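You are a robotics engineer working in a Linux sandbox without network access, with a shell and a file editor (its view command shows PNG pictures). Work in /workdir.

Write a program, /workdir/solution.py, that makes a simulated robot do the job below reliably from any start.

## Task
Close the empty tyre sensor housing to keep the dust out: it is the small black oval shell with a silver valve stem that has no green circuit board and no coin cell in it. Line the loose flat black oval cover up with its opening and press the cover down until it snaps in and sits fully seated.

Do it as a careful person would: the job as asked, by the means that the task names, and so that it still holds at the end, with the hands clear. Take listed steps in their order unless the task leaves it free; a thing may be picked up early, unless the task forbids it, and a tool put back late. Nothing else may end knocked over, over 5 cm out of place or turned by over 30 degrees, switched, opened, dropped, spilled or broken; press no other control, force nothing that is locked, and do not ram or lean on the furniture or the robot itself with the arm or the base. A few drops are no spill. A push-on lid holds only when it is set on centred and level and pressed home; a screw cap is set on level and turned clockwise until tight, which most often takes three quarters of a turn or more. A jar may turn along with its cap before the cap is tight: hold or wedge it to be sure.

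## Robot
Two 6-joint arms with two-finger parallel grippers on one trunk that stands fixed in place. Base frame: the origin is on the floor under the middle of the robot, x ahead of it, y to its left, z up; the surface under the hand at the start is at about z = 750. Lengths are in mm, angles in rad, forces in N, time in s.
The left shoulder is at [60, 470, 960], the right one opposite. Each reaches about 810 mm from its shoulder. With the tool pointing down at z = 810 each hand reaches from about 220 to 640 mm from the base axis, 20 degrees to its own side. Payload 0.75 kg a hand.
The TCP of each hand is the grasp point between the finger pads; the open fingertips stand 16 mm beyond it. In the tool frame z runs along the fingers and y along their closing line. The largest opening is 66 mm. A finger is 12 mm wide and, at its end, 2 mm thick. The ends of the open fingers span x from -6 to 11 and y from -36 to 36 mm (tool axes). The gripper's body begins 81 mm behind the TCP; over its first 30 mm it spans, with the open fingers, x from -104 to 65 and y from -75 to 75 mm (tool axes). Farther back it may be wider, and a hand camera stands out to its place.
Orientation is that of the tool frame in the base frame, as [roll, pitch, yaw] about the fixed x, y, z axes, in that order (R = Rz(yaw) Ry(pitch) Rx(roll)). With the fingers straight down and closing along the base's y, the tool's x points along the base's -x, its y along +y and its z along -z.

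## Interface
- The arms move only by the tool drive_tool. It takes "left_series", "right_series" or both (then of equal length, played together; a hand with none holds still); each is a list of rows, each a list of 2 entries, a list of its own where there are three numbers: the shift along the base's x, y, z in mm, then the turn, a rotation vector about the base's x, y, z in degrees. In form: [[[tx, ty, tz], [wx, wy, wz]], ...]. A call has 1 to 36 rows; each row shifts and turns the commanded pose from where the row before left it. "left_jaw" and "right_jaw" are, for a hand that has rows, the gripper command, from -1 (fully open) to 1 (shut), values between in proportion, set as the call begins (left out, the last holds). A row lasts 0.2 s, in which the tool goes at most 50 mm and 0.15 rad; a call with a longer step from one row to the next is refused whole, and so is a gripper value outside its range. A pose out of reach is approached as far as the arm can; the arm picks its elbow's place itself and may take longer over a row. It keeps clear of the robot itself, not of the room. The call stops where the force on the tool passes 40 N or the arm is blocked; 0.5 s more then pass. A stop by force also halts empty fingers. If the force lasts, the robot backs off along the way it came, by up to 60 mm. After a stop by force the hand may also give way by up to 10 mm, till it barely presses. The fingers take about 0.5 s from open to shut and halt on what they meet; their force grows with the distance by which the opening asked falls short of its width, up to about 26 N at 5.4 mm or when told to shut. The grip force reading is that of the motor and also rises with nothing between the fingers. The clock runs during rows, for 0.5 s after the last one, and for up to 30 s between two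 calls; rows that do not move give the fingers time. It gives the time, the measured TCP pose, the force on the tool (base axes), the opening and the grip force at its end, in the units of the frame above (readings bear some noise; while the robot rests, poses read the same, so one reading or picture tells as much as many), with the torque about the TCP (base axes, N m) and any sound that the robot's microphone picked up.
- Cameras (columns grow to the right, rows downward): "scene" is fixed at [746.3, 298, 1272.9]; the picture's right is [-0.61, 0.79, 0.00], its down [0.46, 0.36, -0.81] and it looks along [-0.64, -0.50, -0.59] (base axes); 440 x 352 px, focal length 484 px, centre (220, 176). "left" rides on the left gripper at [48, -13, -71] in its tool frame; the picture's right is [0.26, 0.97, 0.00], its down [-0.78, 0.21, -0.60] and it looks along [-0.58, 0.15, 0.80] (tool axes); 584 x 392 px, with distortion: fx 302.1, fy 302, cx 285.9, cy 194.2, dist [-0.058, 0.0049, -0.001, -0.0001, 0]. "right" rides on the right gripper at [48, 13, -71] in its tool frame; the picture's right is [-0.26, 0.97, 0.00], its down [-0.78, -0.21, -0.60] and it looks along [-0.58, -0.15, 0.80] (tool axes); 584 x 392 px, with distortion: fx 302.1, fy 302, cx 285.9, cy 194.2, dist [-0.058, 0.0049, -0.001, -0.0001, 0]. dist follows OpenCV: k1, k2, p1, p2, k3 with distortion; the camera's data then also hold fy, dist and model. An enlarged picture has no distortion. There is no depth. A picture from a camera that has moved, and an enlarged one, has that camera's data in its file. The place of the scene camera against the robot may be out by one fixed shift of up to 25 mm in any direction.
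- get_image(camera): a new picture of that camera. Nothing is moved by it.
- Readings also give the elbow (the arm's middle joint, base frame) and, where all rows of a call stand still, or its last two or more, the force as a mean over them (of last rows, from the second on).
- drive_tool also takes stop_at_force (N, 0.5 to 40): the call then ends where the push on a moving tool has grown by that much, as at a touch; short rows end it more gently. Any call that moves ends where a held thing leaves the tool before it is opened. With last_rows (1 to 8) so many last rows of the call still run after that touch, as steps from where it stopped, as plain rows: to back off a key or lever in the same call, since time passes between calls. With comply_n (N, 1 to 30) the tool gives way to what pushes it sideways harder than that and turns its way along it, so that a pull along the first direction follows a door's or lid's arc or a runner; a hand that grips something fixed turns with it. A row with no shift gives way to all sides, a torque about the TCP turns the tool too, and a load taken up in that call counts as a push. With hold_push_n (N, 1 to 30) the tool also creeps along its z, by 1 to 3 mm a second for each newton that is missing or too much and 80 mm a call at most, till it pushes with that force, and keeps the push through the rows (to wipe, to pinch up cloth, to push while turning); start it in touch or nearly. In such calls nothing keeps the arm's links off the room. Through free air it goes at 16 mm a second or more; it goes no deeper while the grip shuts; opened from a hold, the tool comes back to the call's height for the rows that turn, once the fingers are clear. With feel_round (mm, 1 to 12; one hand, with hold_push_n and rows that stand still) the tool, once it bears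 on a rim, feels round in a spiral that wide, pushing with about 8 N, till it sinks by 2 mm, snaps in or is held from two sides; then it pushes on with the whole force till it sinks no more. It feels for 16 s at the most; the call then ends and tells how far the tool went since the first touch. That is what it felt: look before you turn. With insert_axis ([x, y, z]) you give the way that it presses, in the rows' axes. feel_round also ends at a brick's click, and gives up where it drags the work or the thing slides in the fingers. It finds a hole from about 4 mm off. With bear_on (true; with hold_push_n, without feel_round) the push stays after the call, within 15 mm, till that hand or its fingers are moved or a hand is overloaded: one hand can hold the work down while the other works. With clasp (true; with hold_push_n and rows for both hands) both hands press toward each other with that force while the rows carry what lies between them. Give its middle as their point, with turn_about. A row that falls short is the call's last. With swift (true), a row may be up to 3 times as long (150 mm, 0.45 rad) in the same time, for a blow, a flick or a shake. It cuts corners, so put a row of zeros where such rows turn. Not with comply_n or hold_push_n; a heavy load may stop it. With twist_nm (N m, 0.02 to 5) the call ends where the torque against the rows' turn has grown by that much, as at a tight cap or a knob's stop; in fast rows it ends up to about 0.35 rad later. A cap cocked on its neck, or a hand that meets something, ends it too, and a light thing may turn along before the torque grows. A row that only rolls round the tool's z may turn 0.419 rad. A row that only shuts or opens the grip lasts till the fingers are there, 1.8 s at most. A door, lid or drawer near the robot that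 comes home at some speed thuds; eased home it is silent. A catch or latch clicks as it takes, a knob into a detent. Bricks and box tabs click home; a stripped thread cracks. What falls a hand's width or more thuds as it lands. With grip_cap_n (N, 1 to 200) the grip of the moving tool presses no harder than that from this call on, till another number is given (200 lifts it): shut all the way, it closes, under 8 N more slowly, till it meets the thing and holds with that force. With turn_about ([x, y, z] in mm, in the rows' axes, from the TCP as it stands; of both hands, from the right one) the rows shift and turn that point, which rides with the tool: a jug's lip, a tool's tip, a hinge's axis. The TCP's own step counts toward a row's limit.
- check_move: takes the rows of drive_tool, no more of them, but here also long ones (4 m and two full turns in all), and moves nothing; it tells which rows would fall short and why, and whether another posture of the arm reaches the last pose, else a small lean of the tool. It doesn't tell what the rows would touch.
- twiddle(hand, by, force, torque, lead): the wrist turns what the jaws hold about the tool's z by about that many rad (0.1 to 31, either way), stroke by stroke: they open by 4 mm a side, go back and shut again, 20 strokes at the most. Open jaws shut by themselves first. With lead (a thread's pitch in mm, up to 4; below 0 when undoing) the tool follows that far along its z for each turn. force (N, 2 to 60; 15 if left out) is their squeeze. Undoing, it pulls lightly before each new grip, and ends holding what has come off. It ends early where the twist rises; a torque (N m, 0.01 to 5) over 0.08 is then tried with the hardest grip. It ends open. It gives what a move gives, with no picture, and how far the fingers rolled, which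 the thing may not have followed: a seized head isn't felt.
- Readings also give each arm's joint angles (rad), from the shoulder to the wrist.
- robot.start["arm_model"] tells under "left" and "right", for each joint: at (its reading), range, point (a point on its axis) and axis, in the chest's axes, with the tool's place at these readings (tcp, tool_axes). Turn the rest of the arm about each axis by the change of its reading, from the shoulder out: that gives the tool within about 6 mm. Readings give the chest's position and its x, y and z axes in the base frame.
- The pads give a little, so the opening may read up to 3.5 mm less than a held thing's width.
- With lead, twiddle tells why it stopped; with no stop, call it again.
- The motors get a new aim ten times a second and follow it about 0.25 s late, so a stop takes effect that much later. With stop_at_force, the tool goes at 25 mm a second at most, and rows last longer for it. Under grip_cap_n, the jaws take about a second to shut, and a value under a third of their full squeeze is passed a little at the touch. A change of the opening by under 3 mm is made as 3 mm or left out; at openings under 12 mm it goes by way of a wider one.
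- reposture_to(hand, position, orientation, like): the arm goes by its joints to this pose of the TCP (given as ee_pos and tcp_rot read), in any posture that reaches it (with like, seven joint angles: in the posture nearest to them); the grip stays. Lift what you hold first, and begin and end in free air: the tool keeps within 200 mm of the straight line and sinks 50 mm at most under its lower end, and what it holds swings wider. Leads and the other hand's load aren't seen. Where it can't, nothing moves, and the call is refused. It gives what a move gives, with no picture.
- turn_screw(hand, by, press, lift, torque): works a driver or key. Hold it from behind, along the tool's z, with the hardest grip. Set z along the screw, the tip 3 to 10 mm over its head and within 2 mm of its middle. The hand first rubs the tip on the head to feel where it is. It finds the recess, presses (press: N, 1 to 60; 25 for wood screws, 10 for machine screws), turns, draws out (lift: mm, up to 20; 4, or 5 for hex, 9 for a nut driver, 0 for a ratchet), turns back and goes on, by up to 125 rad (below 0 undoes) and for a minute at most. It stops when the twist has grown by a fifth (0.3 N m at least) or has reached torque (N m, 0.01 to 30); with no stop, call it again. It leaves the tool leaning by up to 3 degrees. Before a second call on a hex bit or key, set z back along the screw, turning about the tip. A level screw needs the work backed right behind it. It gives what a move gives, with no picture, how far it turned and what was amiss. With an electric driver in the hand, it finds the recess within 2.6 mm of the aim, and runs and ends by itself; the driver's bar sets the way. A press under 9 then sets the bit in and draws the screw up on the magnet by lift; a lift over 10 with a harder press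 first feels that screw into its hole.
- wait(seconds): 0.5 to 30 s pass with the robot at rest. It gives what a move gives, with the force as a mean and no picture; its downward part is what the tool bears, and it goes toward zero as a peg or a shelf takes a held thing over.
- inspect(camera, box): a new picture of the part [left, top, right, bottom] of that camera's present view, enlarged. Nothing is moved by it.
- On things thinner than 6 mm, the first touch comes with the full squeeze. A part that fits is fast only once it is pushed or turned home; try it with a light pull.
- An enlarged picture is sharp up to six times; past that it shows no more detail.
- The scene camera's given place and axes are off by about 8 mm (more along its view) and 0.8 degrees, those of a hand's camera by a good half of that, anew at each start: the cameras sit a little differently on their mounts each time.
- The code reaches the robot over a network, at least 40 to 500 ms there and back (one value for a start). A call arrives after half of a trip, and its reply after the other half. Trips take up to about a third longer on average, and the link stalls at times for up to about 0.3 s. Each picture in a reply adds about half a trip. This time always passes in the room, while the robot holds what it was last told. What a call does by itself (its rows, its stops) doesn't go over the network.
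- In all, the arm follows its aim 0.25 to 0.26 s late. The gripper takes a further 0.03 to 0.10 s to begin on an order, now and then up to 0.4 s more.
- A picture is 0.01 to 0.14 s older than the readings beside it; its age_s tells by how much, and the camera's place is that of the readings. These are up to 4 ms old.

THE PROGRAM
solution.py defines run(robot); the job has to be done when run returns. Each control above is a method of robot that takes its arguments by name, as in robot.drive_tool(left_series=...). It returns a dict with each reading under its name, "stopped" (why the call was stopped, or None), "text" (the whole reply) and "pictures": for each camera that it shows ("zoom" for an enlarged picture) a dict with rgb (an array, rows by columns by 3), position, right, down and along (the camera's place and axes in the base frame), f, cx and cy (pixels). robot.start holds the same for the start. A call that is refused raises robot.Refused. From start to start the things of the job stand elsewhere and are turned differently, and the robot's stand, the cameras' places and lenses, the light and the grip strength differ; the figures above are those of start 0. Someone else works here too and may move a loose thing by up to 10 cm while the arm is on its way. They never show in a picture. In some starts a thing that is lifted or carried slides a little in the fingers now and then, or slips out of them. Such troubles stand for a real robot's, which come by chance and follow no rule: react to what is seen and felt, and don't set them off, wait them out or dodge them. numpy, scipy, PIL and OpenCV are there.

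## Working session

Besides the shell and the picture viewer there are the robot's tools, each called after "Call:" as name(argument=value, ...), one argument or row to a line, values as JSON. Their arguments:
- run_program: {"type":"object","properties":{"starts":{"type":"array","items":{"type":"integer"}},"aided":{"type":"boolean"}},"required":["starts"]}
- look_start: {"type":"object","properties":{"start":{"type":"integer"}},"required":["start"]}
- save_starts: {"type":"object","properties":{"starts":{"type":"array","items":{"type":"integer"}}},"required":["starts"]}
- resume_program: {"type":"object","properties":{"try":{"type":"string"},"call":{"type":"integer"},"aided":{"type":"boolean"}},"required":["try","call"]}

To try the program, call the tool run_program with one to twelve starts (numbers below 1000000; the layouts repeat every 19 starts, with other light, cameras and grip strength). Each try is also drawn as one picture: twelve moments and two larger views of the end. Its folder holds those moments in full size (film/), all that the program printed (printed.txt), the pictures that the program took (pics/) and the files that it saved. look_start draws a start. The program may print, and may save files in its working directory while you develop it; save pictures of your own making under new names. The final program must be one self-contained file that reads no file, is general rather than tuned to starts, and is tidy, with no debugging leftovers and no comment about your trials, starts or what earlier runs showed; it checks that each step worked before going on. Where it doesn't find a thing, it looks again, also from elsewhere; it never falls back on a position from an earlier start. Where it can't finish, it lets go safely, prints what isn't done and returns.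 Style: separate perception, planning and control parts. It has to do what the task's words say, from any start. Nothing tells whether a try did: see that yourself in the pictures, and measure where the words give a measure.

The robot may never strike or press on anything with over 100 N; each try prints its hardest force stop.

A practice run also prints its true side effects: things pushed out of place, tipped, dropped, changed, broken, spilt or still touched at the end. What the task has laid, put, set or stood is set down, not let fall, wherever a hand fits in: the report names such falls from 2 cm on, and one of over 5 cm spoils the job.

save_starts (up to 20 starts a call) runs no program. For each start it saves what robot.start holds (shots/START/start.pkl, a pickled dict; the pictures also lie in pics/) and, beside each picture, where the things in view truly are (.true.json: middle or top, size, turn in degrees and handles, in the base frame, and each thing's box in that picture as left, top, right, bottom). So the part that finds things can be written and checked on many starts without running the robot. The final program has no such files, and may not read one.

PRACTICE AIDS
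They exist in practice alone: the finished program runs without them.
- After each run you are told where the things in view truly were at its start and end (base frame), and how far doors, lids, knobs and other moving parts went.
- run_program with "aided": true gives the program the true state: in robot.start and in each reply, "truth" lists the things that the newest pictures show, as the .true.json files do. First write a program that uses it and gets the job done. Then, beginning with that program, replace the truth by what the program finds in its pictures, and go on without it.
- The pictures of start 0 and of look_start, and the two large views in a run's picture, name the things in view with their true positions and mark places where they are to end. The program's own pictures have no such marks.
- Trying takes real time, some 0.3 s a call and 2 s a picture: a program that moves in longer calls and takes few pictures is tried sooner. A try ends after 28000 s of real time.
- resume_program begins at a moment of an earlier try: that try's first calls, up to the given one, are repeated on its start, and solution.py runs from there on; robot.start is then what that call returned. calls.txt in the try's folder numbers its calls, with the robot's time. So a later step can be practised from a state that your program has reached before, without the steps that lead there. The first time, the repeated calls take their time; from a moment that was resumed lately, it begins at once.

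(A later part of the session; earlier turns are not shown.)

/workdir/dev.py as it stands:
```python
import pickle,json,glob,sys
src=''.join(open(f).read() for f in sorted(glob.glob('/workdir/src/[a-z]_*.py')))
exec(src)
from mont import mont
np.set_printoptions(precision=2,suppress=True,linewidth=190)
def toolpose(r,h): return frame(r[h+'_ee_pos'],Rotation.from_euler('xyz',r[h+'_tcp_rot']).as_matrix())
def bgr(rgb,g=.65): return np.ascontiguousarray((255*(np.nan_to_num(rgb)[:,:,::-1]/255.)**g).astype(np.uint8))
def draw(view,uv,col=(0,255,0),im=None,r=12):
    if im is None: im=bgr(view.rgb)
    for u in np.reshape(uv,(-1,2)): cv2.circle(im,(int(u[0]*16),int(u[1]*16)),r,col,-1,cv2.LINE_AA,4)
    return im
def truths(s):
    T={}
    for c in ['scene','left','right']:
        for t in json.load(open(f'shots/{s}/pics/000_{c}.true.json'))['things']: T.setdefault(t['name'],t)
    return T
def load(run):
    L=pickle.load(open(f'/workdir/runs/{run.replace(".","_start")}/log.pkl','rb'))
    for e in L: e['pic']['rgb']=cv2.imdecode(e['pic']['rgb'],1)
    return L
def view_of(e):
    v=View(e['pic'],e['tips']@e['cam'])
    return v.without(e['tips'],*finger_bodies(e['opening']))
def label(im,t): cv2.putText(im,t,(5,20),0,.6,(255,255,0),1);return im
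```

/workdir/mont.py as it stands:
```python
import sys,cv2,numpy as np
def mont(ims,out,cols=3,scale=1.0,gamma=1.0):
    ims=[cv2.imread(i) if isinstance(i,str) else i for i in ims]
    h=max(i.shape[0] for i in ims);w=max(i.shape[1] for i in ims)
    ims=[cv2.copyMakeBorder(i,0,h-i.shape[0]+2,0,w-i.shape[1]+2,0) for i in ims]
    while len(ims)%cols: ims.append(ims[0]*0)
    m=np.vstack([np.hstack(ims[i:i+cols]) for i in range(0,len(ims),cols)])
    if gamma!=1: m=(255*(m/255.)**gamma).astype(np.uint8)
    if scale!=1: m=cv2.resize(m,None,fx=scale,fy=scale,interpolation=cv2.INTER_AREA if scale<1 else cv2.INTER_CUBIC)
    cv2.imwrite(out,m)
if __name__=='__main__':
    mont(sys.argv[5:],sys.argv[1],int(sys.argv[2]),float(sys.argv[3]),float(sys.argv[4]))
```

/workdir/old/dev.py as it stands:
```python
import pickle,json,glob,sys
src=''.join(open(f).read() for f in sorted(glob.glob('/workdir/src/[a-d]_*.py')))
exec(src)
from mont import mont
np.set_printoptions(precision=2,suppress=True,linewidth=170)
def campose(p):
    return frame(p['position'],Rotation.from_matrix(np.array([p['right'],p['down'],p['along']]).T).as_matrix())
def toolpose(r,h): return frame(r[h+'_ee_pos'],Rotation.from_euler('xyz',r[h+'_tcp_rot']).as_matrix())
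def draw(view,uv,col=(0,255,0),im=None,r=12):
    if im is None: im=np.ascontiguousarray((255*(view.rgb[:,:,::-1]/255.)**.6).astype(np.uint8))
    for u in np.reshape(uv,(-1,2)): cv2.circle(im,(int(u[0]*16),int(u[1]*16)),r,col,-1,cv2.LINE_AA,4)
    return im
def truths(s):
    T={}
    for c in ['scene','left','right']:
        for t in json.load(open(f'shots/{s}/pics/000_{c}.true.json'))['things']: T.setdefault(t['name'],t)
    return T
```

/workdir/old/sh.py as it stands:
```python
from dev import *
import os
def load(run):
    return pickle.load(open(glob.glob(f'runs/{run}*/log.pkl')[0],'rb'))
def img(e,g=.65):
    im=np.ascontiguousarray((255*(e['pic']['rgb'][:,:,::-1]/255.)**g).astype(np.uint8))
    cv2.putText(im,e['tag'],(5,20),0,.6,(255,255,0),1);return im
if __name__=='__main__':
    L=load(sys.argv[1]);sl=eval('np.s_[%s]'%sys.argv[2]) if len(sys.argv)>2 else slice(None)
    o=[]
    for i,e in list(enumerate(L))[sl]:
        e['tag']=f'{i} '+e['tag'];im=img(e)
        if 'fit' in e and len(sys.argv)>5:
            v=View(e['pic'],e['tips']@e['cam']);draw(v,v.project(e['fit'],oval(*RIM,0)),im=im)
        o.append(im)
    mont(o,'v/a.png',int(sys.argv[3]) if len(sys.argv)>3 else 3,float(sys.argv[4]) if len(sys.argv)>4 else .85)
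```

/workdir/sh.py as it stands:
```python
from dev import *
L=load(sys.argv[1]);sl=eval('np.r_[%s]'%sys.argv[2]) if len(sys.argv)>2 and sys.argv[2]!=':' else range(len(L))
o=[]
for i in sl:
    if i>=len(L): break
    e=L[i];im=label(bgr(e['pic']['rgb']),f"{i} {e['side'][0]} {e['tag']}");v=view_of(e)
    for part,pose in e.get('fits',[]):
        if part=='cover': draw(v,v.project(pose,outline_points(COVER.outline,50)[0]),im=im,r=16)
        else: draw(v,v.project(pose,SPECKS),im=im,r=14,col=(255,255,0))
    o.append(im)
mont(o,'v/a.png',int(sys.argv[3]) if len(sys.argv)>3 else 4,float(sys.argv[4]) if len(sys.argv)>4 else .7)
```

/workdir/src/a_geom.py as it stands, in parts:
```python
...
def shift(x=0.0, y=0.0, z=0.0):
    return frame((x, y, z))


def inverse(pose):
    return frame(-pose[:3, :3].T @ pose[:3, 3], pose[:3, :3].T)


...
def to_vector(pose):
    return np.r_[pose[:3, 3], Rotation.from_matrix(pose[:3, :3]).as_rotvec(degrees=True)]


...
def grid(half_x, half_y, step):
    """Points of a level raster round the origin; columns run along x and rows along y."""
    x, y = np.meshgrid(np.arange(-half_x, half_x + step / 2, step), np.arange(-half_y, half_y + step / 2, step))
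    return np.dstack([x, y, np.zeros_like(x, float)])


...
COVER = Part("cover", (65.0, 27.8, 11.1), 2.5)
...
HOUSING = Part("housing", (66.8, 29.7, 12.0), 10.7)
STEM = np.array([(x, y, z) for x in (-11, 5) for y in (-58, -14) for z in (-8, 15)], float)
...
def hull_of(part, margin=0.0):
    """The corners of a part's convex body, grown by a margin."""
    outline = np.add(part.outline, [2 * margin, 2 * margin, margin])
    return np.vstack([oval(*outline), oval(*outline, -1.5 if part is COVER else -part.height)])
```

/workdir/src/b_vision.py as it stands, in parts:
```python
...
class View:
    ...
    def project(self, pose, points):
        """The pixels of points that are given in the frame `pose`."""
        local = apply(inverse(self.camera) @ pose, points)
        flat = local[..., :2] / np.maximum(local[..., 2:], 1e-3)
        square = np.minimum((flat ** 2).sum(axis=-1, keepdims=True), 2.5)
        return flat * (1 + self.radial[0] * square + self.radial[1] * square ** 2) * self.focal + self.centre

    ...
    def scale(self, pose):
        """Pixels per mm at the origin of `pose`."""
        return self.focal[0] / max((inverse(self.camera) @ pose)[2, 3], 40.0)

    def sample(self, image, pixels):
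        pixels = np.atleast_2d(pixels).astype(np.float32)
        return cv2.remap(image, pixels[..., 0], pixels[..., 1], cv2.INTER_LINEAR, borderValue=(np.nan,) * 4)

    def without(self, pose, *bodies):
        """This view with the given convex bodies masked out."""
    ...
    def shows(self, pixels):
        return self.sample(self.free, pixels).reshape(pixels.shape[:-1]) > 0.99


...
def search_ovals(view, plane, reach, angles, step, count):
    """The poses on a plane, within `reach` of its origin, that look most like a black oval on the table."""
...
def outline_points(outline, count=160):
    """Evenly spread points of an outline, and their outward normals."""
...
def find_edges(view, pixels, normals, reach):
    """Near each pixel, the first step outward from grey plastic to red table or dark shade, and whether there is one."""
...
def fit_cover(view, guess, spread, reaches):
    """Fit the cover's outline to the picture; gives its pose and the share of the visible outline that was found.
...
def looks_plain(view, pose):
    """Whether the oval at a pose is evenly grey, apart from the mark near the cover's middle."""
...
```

```bash
cd /workdir && cat > t23.py <<'E'
from dev import *
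o=[]
for r,idx in [(1,[17,22]),(4,[17,24]),(5,[11,25]),(8,[22,24]),(3,None),(6,None),(9,None),(16,None)]:
    L=load(f'044.{r}')
    if idx is None: idx=[i for i,e in enumerate(L) if e['tag'].startswith('clear_housing')][:2]
    for i in idx:
        e=L[i];im=label(bgr(e['pic']['rgb']),f"{r}:{i} {e['tag']}");v=view_of(e)
        for part,pose in e.get('fits',[]):
            if part=='cover': draw(v,v.project(pose,outline_points(COVER.outline,50)[0]),im=im,r=16)
        o.append(im)
mont(o,'v/a.png',4,.7)
E
python3 t23.py
```

```text
(no output)
```

View /workdir/v/a.png

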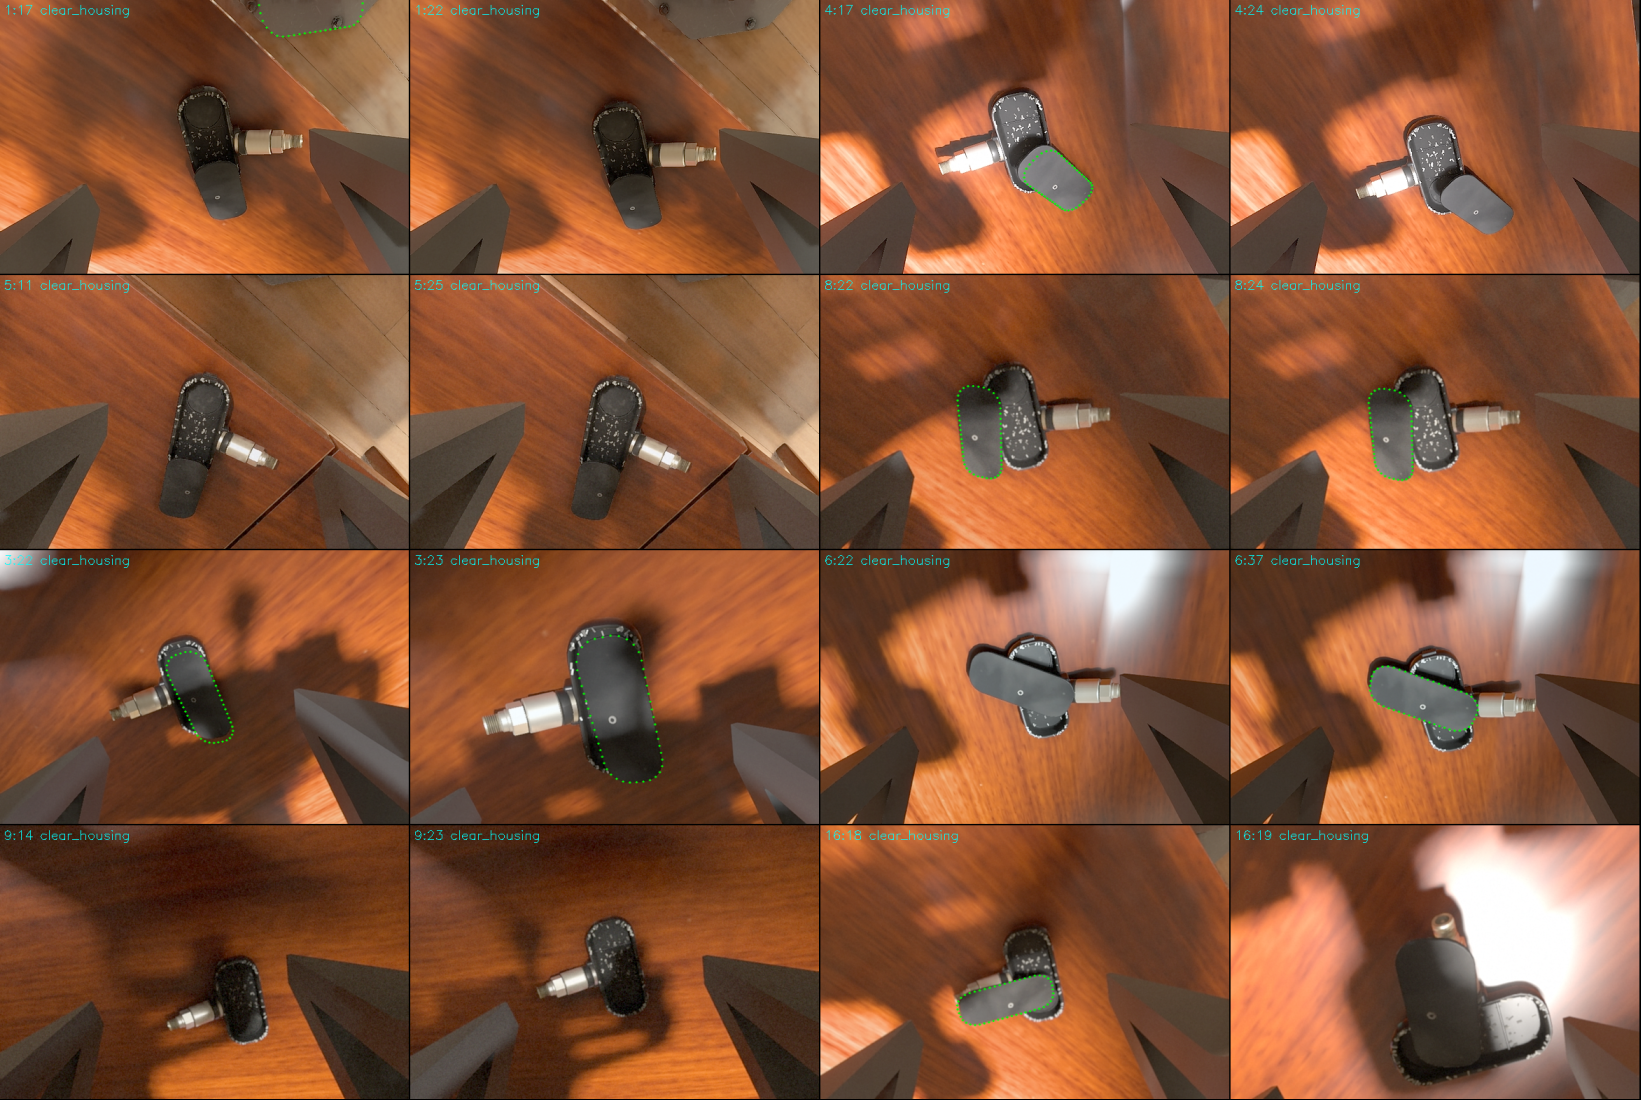

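```bash
cd /workdir && for d in runs/0[2-4]*; do f=$d/dbg.txt; [ -f $f ] || continue; n=$(grep -cE "left the tool|sits badly|keeps sliding" $f); m=$(grep -c "measure_hold<take\|measure_hold<pick" $f); s=$(grep -c "slid True" $f); echo "$(basename $d) holds=$m lost=$n slid=$s"; done | grep -v "holds=0 lost=0" | column -c 200; cat runs/044_start9/dbg.txt | grep -B4 "left the tool" | cut -c1-200
```

```text
    touch moved [-0.22  0.43 -8.59  0.11  0.12 -0.17] z 751.17 [1.16, -0.58, 8.79]
[13] c32 l pick_up<fetch cove 0.99 rel [-18.39   0.31   2.33  -0.13   0.06   0.02] abs [398.9 149.4 753.5] 90.3 [-0.2  0.1]
    grip 0 -> 28.1 [-3.36 -0.32 -0.48]
    grip 0 -> 27.1 [ 0.55 -0.53  0.09]
   call 37 drive_tool ['stopped in row 4 (left hand): the held thing left the tool; the commanded pose is now the measured one'] stopped in row 4 (left hand): the held thing left the tool; the command
SETBACK the left arm stopped in row 4 (left hand): the held thing left the tool; the commanded pose is now the measured one
--
    touch moved [ 0.21 -0.1  -5.9   0.01  0.06  0.23] z 749.49 [-1.25, -1.47, 8.69]
[38] c136 r pick_up<fetch cove 0.96 rel [-18.44   0.3    0.89  -0.56   0.47 179.93] abs [335.3  15.7 750.5] 90.4 [-0.2  0. ]
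    grip 0 -> 27.7 [-3.27  0.42 -0.38]
    grip 0 -> 27.1 [0.22 0.55 0.28]
   call 141 drive_tool ['stopped in row 4 (right hand): the held thing left the tool; the commanded pose is now the measured one'] stopped in row 4 (right hand): the held thing left the tool; the comm
SETBACK the right arm stopped in row 4 (right hand): the held thing left the tool; the commanded pose is now the measured one
--
    withdraw 789 [ 0.36 -0.31 39.44 -0.4   0.17  0.07]
      truth r cover [332.0, 1.0, 791.0] -91.0 0 [789.0, 792.0]
[49] c175 r measure_hold<take< cove 1.00 rel [-18.98   0.93   0.79  -0.44   1.03  -1.95] abs [329.9   6.  789.3] -91.0 [-0.4  0.5]
    travel r [329. -95. 792.] -89 err [-1.   0.2 -2.3 -0.5 -0.   0.1]
   call 177 drive_tool ['stopped in row 11 (right hand): the held thing left the tool; the commanded pose is now the measured one'] stopped in row 11 (right hand): the held thing left the tool; the co
SETBACK the right arm stopped in row 11 (right hand): the held thing left the tool; the commanded pose is now the measured onebash: column: command not found
```

```bash
cd /workdir && for d in runs/0[2-4]*; do f=$d/dbg.txt; [ -f $f ] || continue; n=$(grep -cE "^SETBACK.*(left the tool|sits badly|keeps sliding)" $f); m=$(grep -c "measure_hold<take\|measure_hold<pick" $f); s=$(grep -c "slid True" $f); echo -n "$(basename $d | sed s/_start/./):$m/$n/$s  "; done | fold -w 200; echo; for d in runs/0[2-4]*; do f=$d/dbg.txt; [ -f $f ] || continue; grep -E -B6 "^SETBACK.*(left the tool|sits badly|keeps sliding)" $f | grep -vE "truth|   call" | awk -v d=$(basename $d) '/^SETBACK/{print d, p2, "|", p1, "|", substr($0,9,40)} {p2=p1; p1=substr($0,1,45)}' | tr -s ' '; done
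```

```text
023.29:1/0/0  023.5:0/0/0  024.29:0/0/0  024.5:0/0/0  025.10:0/0/0  025.2:0/0/0  025.6:0/0/0  026.10:3/0/0  026.3:2/0/0  027.22:0/0/0  027.3:0/1/0  028.10:0/0/0  028.2:0/0/0  028.3:0/4/0  029.7:0/0/0 
 030.2:2/0/0  030.22:3/0/0  031.22:0/0/0  032.22:0/0/0  033.22:0/0/0  034.22:0/0/0  035.22:0/0/0  036.22:0/0/0  037.22:0/0/0  038.22:0/0/0  039.0:3/1/0  039.1:3/1/0  039.22:2/0/0  039.4:2/0/0  039.8:2
/0/0  039.9:4/0/0  040.11:3/0/0  040.12:2/1/0  040.13:1/0/0  040.15:2/0/0  040.2:2/0/0  040.7:3/1/0  041.11:4/0/4  041.13:1/0/0  043.13:1/0/0  044.0:4/1/0  044.1:2/0/0  044.10:3/1/0  044.14:3/0/0  044
.16:2/0/0  044.18:4/1/1  044.3:2/0/0  044.4:2/0/0  044.5:1/0/0  044.6:2/0/0  044.8:2/0/0  044.9:2/3/0  
027_start3 [26] c99 r measure_hold<cycle cove 1.00 rel [ | travel r [383. -48. 776.] -60 err [-0.7 - | the right arm stopped in row 1 (right ha
028_start3 bear_down 3 moved [ 0.34 -0. -5.4 -0.0 | [37] c180 l cycle cove 0.99 rel [-17.56 -0.6 | the left arm stopped in row 3 (left hand
028_start3 bear_down 3 moved [ 0.61 -0.32 -6.11 -0.0 | [56] c282 l cycle cove 0.99 rel [-17.34 -1.3 | the left arm stopped in row 3 (left hand
028_start3 withdraw 20 [ 2.31 -2.88 22.34 -0.66 -0.7 | [66] c329 l measure_hold<cycle cove 0.51 rel | the cover sits badly in the fingers
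028_start3 SETBACK the cover sits badly in the fingers | RESULT (15, 4, 0) Setback('the cover sits bad | the left arm stopped in row 3 (left hand
039_start0 withdraw 28 [ 2.24 3.05 26.08 0.17 -0.3 | [21] c78 r measure_hold<take< cove 1.00 rel [ | the right arm stopped in row 5 (right ha
039_start1 withdraw 28 [ 0.79 0.14 26.69 0.13 -0.2 | [16] c64 r measure_hold<take< cove 0.00 rel [ | the cover sits badly in the fingers
040_start12 grip 0 -> 28.3 [-3.02 -0.27 -0.39] | grip 0 -> 26.9 [ 0.1 -0.33 0.09] | the left arm stopped in row 3 (left hand
040_start7 slid 2.1 0.7586206896551724 | travel r [442. -62. 782.] -148 err [ 0.7 | the cover keeps sliding in the fingers
044_start0 grip 0 -> 28.1 [-4.21 0.49 -0.19] | grip 0 -> 27.4 [ 0.04 0.2 -0. ] | the right arm stopped in row 4 (right ha
044_start10 grip 0 -> 28.4 [-0. -0.1 0.1] | grip 0 -> 27.1 [ 0.24 -0.3 -0. ] | the left arm stopped in row 4 (left hand
044_start18 [48] slid True [0.58, 0.59] | [49] c238 r measure_hold<line_ cove 0.61 rel | the cover sits badly in the fingers
044_start9 grip 0 -> 28.1 [-3.36 -0.32 -0.48] | grip 0 -> 27.1 [ 0.55 -0.53 0.09] | the left arm stopped in row 4 (left hand
044_start9 grip 0 -> 27.7 [-3.27 0.42 -0.38] | grip 0 -> 27.1 [0.22 0.55 0.28] | the right arm stopped in row 4 (right ha
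044_start9 [49] c175 r measure_hold<take< cove 1.00 rel | travel r [329. -95. 792.] -89 err [-1. | the right arm stopped in row 11 (right h
```

```bash
cd /workdir && grep -A25 "^\[46\]" runs/044_start18/dbg.txt | cut -c1-200; python3 sh.py 044.18 46:52 3 .9
```

```text
[46] c232 r measure_hold<take< cove 0.98 rel [-18.81   0.34   3.37   0.07  -0.84  -1.83] abs [333.9 -67.6 795.9] -91.2 [ 1.2 -0.5]
    travel r [ 334. -132.  792.] -89 err [ 0.1  0.7  0.2 -0.2 -0.   0.1]
    travel r [ 399. -132.  792.] -146 err [-0.8  0.3 -0.7  0.1  0.1 -0.1]
      truth r cover [417.0, -124.0, 792.0] -145.0 2 [790.0, 795.0]
[47] c235 r line_up<line_up hous 60/63 rel [ 15.69  -1.62 -31.47  -0.83   0.6  178.25] abs [ 384.4 -139.   759.6] 31.9 [ 0.6 -0.2]
    travel r [ 393. -135.  782.] -146 err [-0.1 -1.2 -1.3 -0.3 -0.1  0.2]
      truth r cover [411.0, -128.0, 781.0] -145.0 2 [779.0, 784.0]
[48] slid True [0.58, 0.59]
[49] c238 r measure_hold<line_ cove 0.61 rel [-18.2    1.28  -0.05   2.28  -7.68  -4.34] abs [ 408.2 -126.9  780.7] -150.6 [ 2.7 -6.8]
SETBACK the cover sits badly in the fingers
    travel r [ 392. -136.  860.] -146 err [-0.1  0.6 -0.2  0.3 -0.1  0. ]
   call 240 drive_tool ['heard: thud'] None
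    travel r [ 250. -380.  950.] 180 err [ 1.4  1.4  5.3  0.4 -1.1 -0. ]
```

View /workdir/v/a.png

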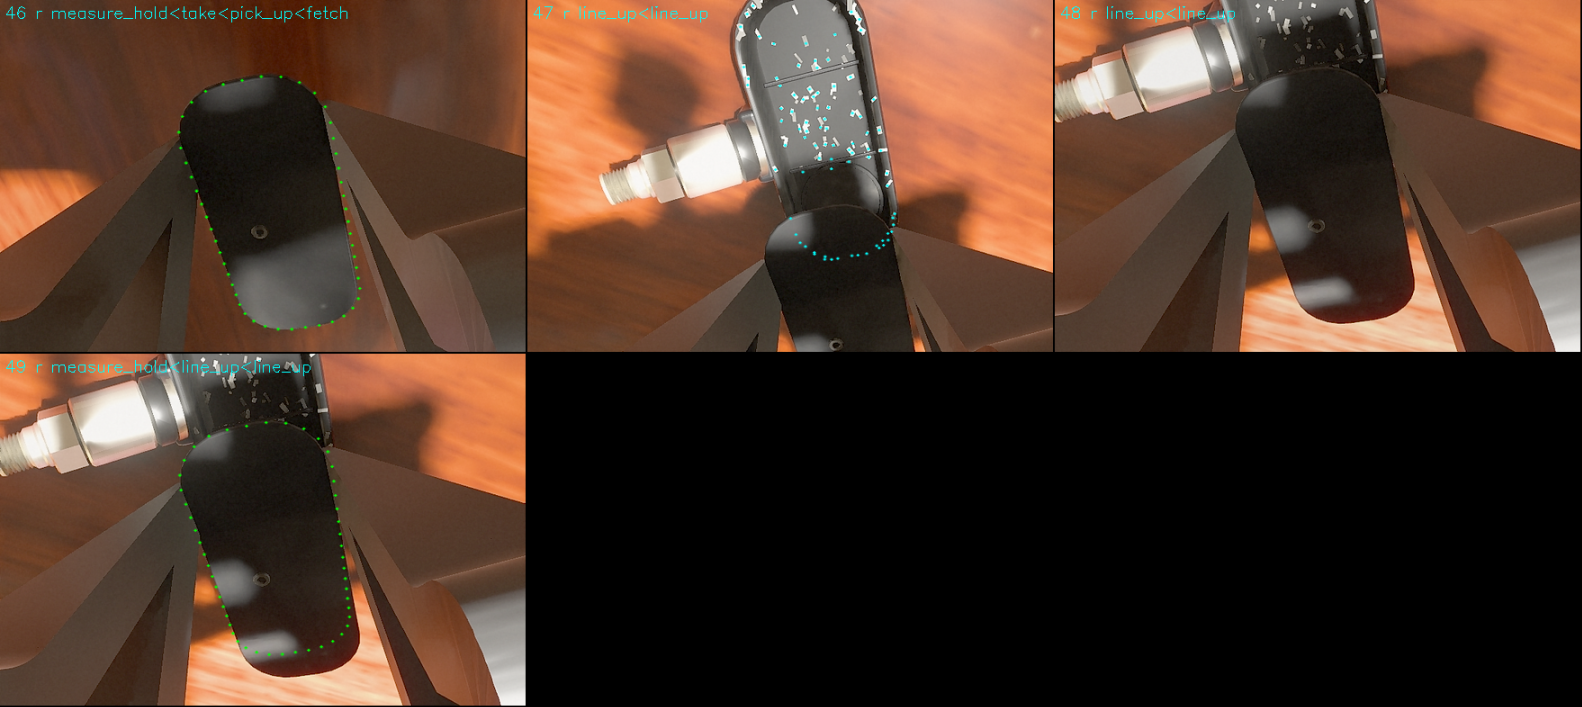

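```bash
cd /workdir && cat > t24.py <<'E'
from dev import *
L=load('044.18');o=[]
for i in (46,48):
    e=L[i];v=view_of(e);held=L[48]['held'];pose=e['tips']@held
    if i==48: v=v.without(e['poses']['housing'],hull_of(HOUSING,1),STEM)
    points,outward=outline_points(COVER.outline);scale=v.scale(pose);print(scale,v.size)
    pixels=v.project(pose,points);t=v.project(pose,points+.1*np.cross(Z,outward))-pixels
    n=np.c_[-t[:,1],t[:,0]]/np.linalg.norm(t,axis=1,keepdims=True)
    us=v.shows(pixels+4*n)&v.shows(pixels)
    ed,f=find_edges(v,pixels,n,max(.5*scale,2))
    im=bgr(v.rgb);draw(v,pixels[us],(255,0,0),im,14);draw(v,ed[us&f],(0,255,0),im,14);draw(v,ed[us&~f],(0,0,255),im,14)
    print(us.sum(),(us&f).sum(),((ed-pixels)*n).sum(1)[us].round(1))
    o+=[im,cv2.cvtColor(np.clip(v.red*4,0,255).astype(np.uint8),cv2.COLOR_GRAY2BGR)]
mont(o,'v/a.png',2,1.3)
E
python3 t24.py
```

```text
5.415392541318127 [584 391]
85 85 [-0.1 -0.2 -0.2  0.1 -0.1 -1.1  1.7  1.3  1.2  0.4 -0.1  0.1 -0.5 -0.5 -0.4 -0.3 -0.2 -0.2 -0.1 -0.1 -0.  -0.  -0.  -0.   0.   0.1  0.2  0.4  0.2 -0.1 -0.1 -0.2 -0.   0.   0.   0.  -0.
 -0.2 -0.4 -0.3 -0.3 -0.4 -0.2 -0.1  0.   0.1 -0.1  0.1 -0.  -0.2 -0.  -0.1 -0.1 -0.1 -0.1 -0.   0.   0.1  0.4  0.3  0.2  0.2  0.2  0.3  0.  -0.4 -0.3 -0.6 -1.1 -0.7 -0.2  0.2  0.7  0.9
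  1.4  1.5  1.7 -1.2 -1.  -0.8 -0.4 -0.3 -0.4 -0.5 -0.4]
5.4432328678157855 [584 391]
57 33 [-0.2 -0.8 -0.8 -0.7 -0.6 -0.5 -0.4 -0.5 -0.5 -0.5 -0.5 -0.2 -0.  -0.1 -0.1  0.1  0.   0.1  0.2  0.2  0.1 -0.1 -1.7 -1.5 -1.3 -1.7 -2.4 -2.8 -3.2 -0.9  0.9 -0.6 -0.5 -2.7  3.2  3.2 -3.2
  3.2 -3.2 -3.3 -2.5 -2.4  3.2 -3.3 -3.3 -3.3 -1.5 -0.2  2.6 -3.2 -0.   0.8 -0.9 -1.2 -1.1 -1.  -1. ]
```

View /workdir/v/a.png

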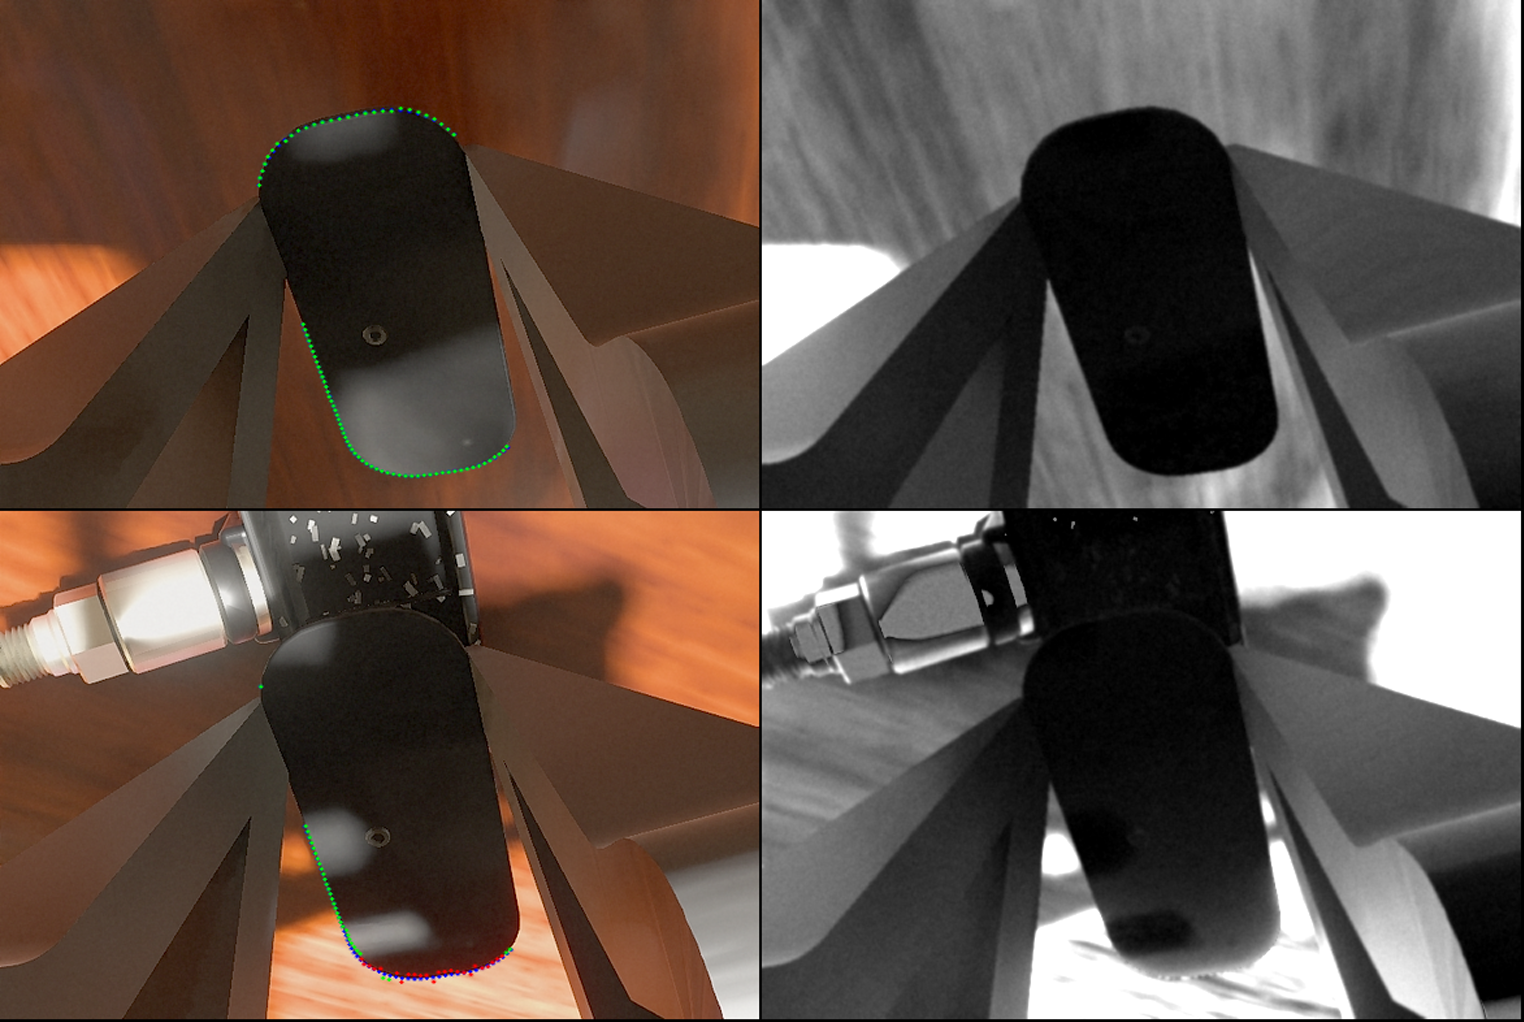

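```bash
cd /workdir && grep -n "return np.maximum(np.maximum(red\|return np.maximum(red" -r old src | cut -c1-220; cat reg.py; ls runs | tr '\n' ' '
```

```text
old/src4/b_vision.py:10:    return np.maximum(np.maximum(red - grey * green, 0), 0.4 * (red - 120)).astype(np.float32)
old/src2/b_vision.py:10:    return np.maximum(np.maximum(red - grey * green, 0), 0.4 * (red - 120)).astype(np.float32)
old/src3/b_vision.py:10:    return np.maximum(np.maximum(red - grey * green, 0), 0.4 * (red - 120)).astype(np.float32)
old/src5/b_vision.py:10:    return np.maximum(np.maximum(red - grey * green, 0), 0.4 * (red - 120)).astype(np.float32)
src/b_vision.py:10:    return np.maximum(np.maximum(red - grey * green, 0), 0.9 * (red - 195)).astype(np.float32)
# regression of the cover fits on logged pictures
from dev import *
rng=np.random.default_rng(0);res={}
for f in sorted(sum([glob.glob(f'runs/{p}_*/log.pkl') for p in sys.argv[1:]],[])):
    r=f[5:-8].replace('_start','.');L=load(r)
    for i,e in enumerate(L):
        c=[p for n,p in e['fits'] if n=='cover']
        t=e['tag'].split('<')[0]
        if not c or t not in('scan','overlook','pick_up','measure_hold','set_on'): continue
        v=view_of(e);p=c[0]
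        if t=='measure_hold': q,s=fit_cover(v,e['tips']@e['held'],[3,.5,1,1.5,5,2],(5,3,1.5,.7,.5));ok=s>.75
        elif t=='set_on': q,s=fit_cover(v,p,[2,2,.1,.2,.2,3],(3,1.5,.7,.5));ok=looks_plain(v,q)
        else:
            reach={'scan':14,'overlook':40,'pick_up':8}[t]
            g=level(p)@upright(*rng.uniform(-.4,.4,2)*reach,0,rng.uniform(-4,4));q=locate_cover(v,g,reach);ok=q is not None;s=fit_cover(v,q,[1,1,1,1,1,1],(.5,))[1] if ok else 0
        res.setdefault(t,[]).append(s)
        if not ok or s<.78 and t!='set_on': print(r,i,t,ok,round(s,2),end=' | ')
print()
for t,s in res.items(): print(t,len(s),np.percentile(s,[0,5,25,50]))
002_start0 003_start10 004_start10 005_start10 006_start10 007_start10 008_start10 009_start10 010_start10 011_start10 012_start10 013_start10 014_start10 015_start10 016_start10 017_start10 018_start10 019_start10 020_start10 021_start1 021_start11 021_start13 021_start16 021_start3 021_start7 022_start29 022_start5 023_start29 023_start5 024_start29 024_start5 025_start10 025_start2 025_start6 026_start10 026_start3 027_start22 027_start3 028_start10 028_start2 028_start3 029_start7 030_start2 030_start22 031_start22 032_start22 033_start22 034_start22 035_start22 036_start22 037_start22 038_start22 039_start0 039_start1 039_start22 039_start4 039_start8 039_start9 040_start11 040_start12 040_start13 040_start15 040_start2 040_start7 041_start11 041_start13 042_start13 043_start13 044_start0 044_start1 044_start10 044_start14 044_start16 044_start18 044_start3 044_start4 044_start5 044_start6 044_start8 044_start9 
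```

```bash
cd /workdir && cat > t25.py <<'E'
from dev import *
o=[]
for r,i in [(1,17),(1,22),(4,17),(4,24),(5,11),(5,25),(8,22),(6,22)]:
    e=load(f'044.{r}')[i];v=view_of(e);H=e['poses']['housing']
    beside=v.without(H,hull_of(HOUSING,1),STEM)
    starts=search_ovals(beside,H@shift(z=-3),(80,80),range(0,180,6),1.5,3)+[H@shift(z=2.5)]
    im=label(bgr(v.rgb),f'{r}:{i}')
    for s,c in zip(starts,[(0,255,0),(255,255,0),(0,255,255),(255,0,255)]):
        p,sh=fit_cover(v,s,[4,3,6,10,8,5],(4,3,2,1.5,.7,.5))
        print(r,i,round(sh,2),looks_plain(v,p),to_vector(inverse(H)@s),to_vector(inverse(H)@p))
        draw(v,v.project(p,outline_points(COVER.outline,50)[0]),c,im,16)
        draw(v,v.project(s,outline_points(COVER.outline,150)[0]),c,im,6)
    o.append(im)
mont(o,'v/a.png',3,1)
E
python3 t25.py
```

```text
1 17 0.71 False [-21.5   1.   -3.    0.    0.    6. ] [-16.7   -0.17   7.28  -5.91  -2.98   0.24]
1 17 0.78 True [ 65.5 -68.   -3.    0.    0.   84. ] [ 64.44 -64.82  -3.77  39.47  -5.38  81.54]
1 17 0.64 False [  8.5   2.5  -3.    0.    0.  174. ] [ 10.9   -1.15  16.2    1.93 -41.99 174.69]
1 17 0.71 False [0.  0.  2.5 0.  0.  0. ] [ 6.88 -0.15 10.48 -4.33  6.18 -0.27]
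1 22 0.67 False [-32.   1.  -3.   0.   0.   6.] [-29.05  -0.87   5.75  -4.49  -6.47   0.22]
1 22 0.92 False [-62.   -0.5  -3.    0.    0.    0. ] [-57.95  -0.47 -11.85   2.5  -31.41   1.26]
1 22 0.8 True [ 62.5 -71.   -3.    0.    0.   84. ] [ 61.63 -65.2   -1.85  50.9    1.46  82.59]
1 22 0.75 False [0.  0.  2.5 0.  0.  0. ] [-0.52 -1.16 13.92 -6.15  4.38 -0.75]
4 17 0.76 False [20.5  8.5 -3.   0.   0.  30. ] [14.46  7.54  7.4  -7.73  0.51 33.33]
4 17 0.24 False [ -0.5 -33.5  -3.    0.    0.   96. ] [  0.72 -35.24   3.2   12.75   4.25 104.07]
4 17 0.8 True [46. 25. -3.  0.  0. 36.] [ 31.73  12.88  -8.15 -16.91  16.47  29.09]
4 17 0.48 False [0.  0.  2.5 0.  0.  0. ] [ 0.66 -0.97 -0.18 22.56 11.57 -1.86]
4 24 0.8 False [46.   8.5 -3.   0.   0.  48. ] [37.39 10.95  5.08 -3.51 -0.72 34.77]
4 24 0.71 False [68.5 29.5 -3.   0.   0.  36. ] [ 57.88  18.38  -9.39 -18.56  16.37  28.54]
4 24 0.22 False [  1. -35.  -3.   0.   0.  90.] [  4.92 -37.99  -6.66   3.62   9.58 102.1 ]
4 24 0.46 False [0.  0.  2.5 0.  0.  0. ] [  1.19  -2.94   2.99  19.75 -17.06   5.32]
5 11 0.84 False [-45.5   1.   -3.    0.    0.    0. ] [-38.66   1.84   7.16   2.05  -2.88  -0.52]
5 11 0.32 False [ -8.  -33.5  -3.    0.    0.   90. ] [-11.55 -29.41  -7.89   7.15 -31.31  73.88]
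5 11 0.76 False [-75.5   2.5  -3.    0.    0.  174. ] [ -70.46    1.21  -11.98   43.99   -2.81 -174.52]
5 11 0.62 False [0.  0.  2.5 0.  0.  0. ] [-4.91 -1.74 -6.94 13.62 -1.51  0.11]
5 25 0.85 False [-47.   1.  -3.   0.   0.   0.] [-38.82   1.06   8.17   2.03  -2.17  -0.58]
5 25 0.66 False [-77.    2.5  -3.    0.    0.  174. ] [-63.2    0.62  -8.24 -37.09  17.46 172.96]
5 25 0.32 False [ -8.  -33.5  -3.    0.    0.   90. ] [-13.43 -36.93 -10.8  -11.27 -20.87  79.93]
5 25 0.45 False [0.  0.  2.5 0.  0.  0. ] [ -4.16  -0.85  -4.26 -32.87  11.81   7.79]
8 22 0.78 True [ -0.5  31.   -3.    0.    0.  168. ] [ -3.72  34.38  -6.17  -0.33  25.7  162.49]
8 22 0.27 False [ 20.5   8.5  -3.    0.    0.  102. ] [ 21.79  10.67  -0.51  20.29 -39.41  74.51]
8 22 0.4 False [ -8. -47.  -3.   0.   0.  84.] [ -8.68 -44.49 -11.79 -13.32 -18.82  79.25]
8 22 0.28 False [0.  0.  2.5 0.  0.  0. ] [  6.88  -0.89  16.51  38.72 -16.96   5.94]
6 22 0.29 False [25.  -0.5 -3.   0.   0.  84. ] [26.92 -2.71  6.75 -6.4  -2.85 85.55]
6 22 0.24 False [-12.5 -14.   -3.    0.    0.  126. ] [-10.42 -15.9   -2.37  -1.44 -26.75 122.79]
6 22 0.29 False [35.5 28.  -3.   0.   0.  48. ] [30.75 28.11 -4.16 -9.21  2.28 55.97]
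6 22 0.34 False [0.  0.  2.5 0.  0.  0. ] [ -1.72  -0.62 -10.97 -12.03 -24.52   5.72]
```

View /workdir/v/a.png

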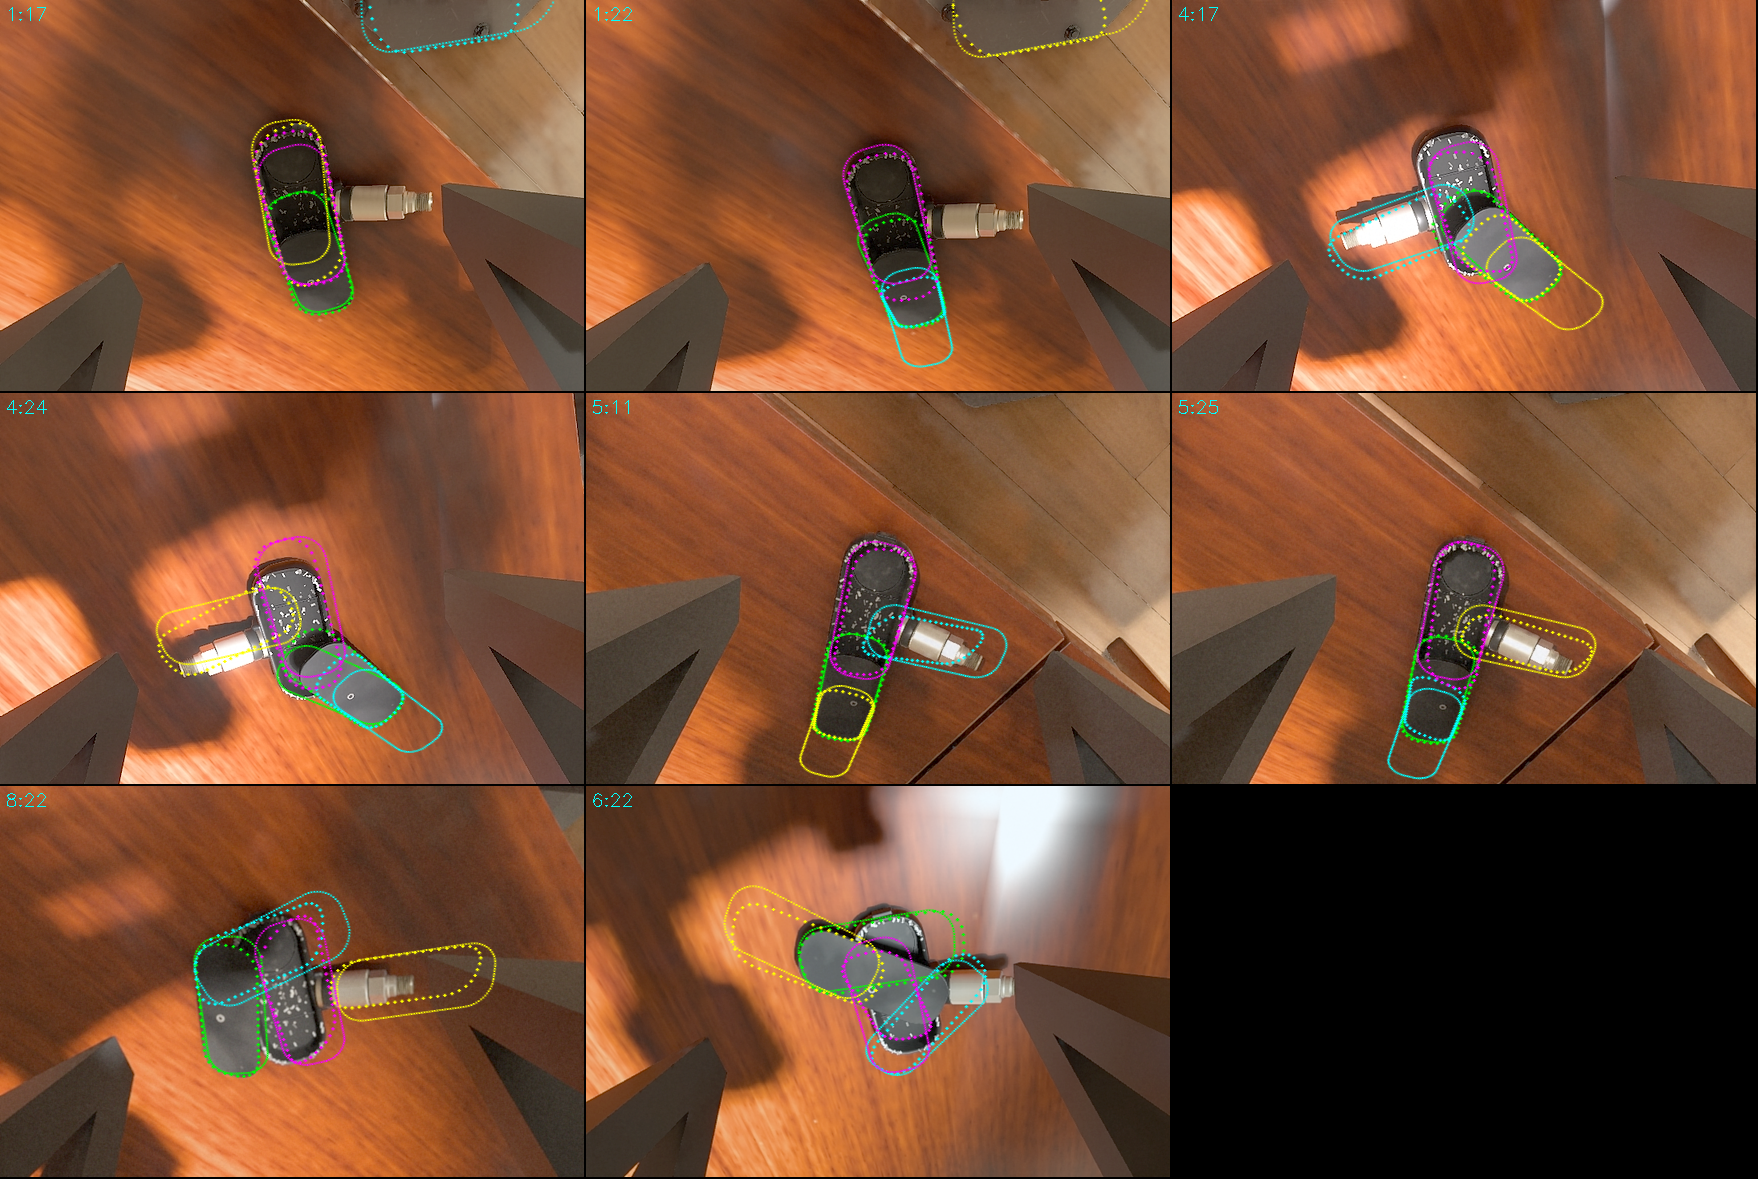

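```bash
cd /workdir && cat > t26.py <<'E'
from dev import *
o=[];D=[]
for f in sorted(sum([glob.glob(f'runs/{p}_*/log.pkl') for p in ('039','040','041','044')],[])):
    r=f[5:-8].replace('_start','.');L=load(r);n=0
    for i,e in enumerate(L):
        c=[p for n_,p in e['fits'] if n_=='cover'];t=e['tag'].split('<')[0]
        if not c or t not in('overlook',): continue
        v=view_of(e);p=c[0];im=v.sample(v.rgb,v.project(p,grid(8,8,.125)))
        o.append(cv2.putText(bgr(im,.5),f'{r}:{i}',(2,12),0,.4,(0,255,255)))
mont(o,'v/a.png',12,1);print(len(o))
E
python3 t26.py
```

```text
67
```

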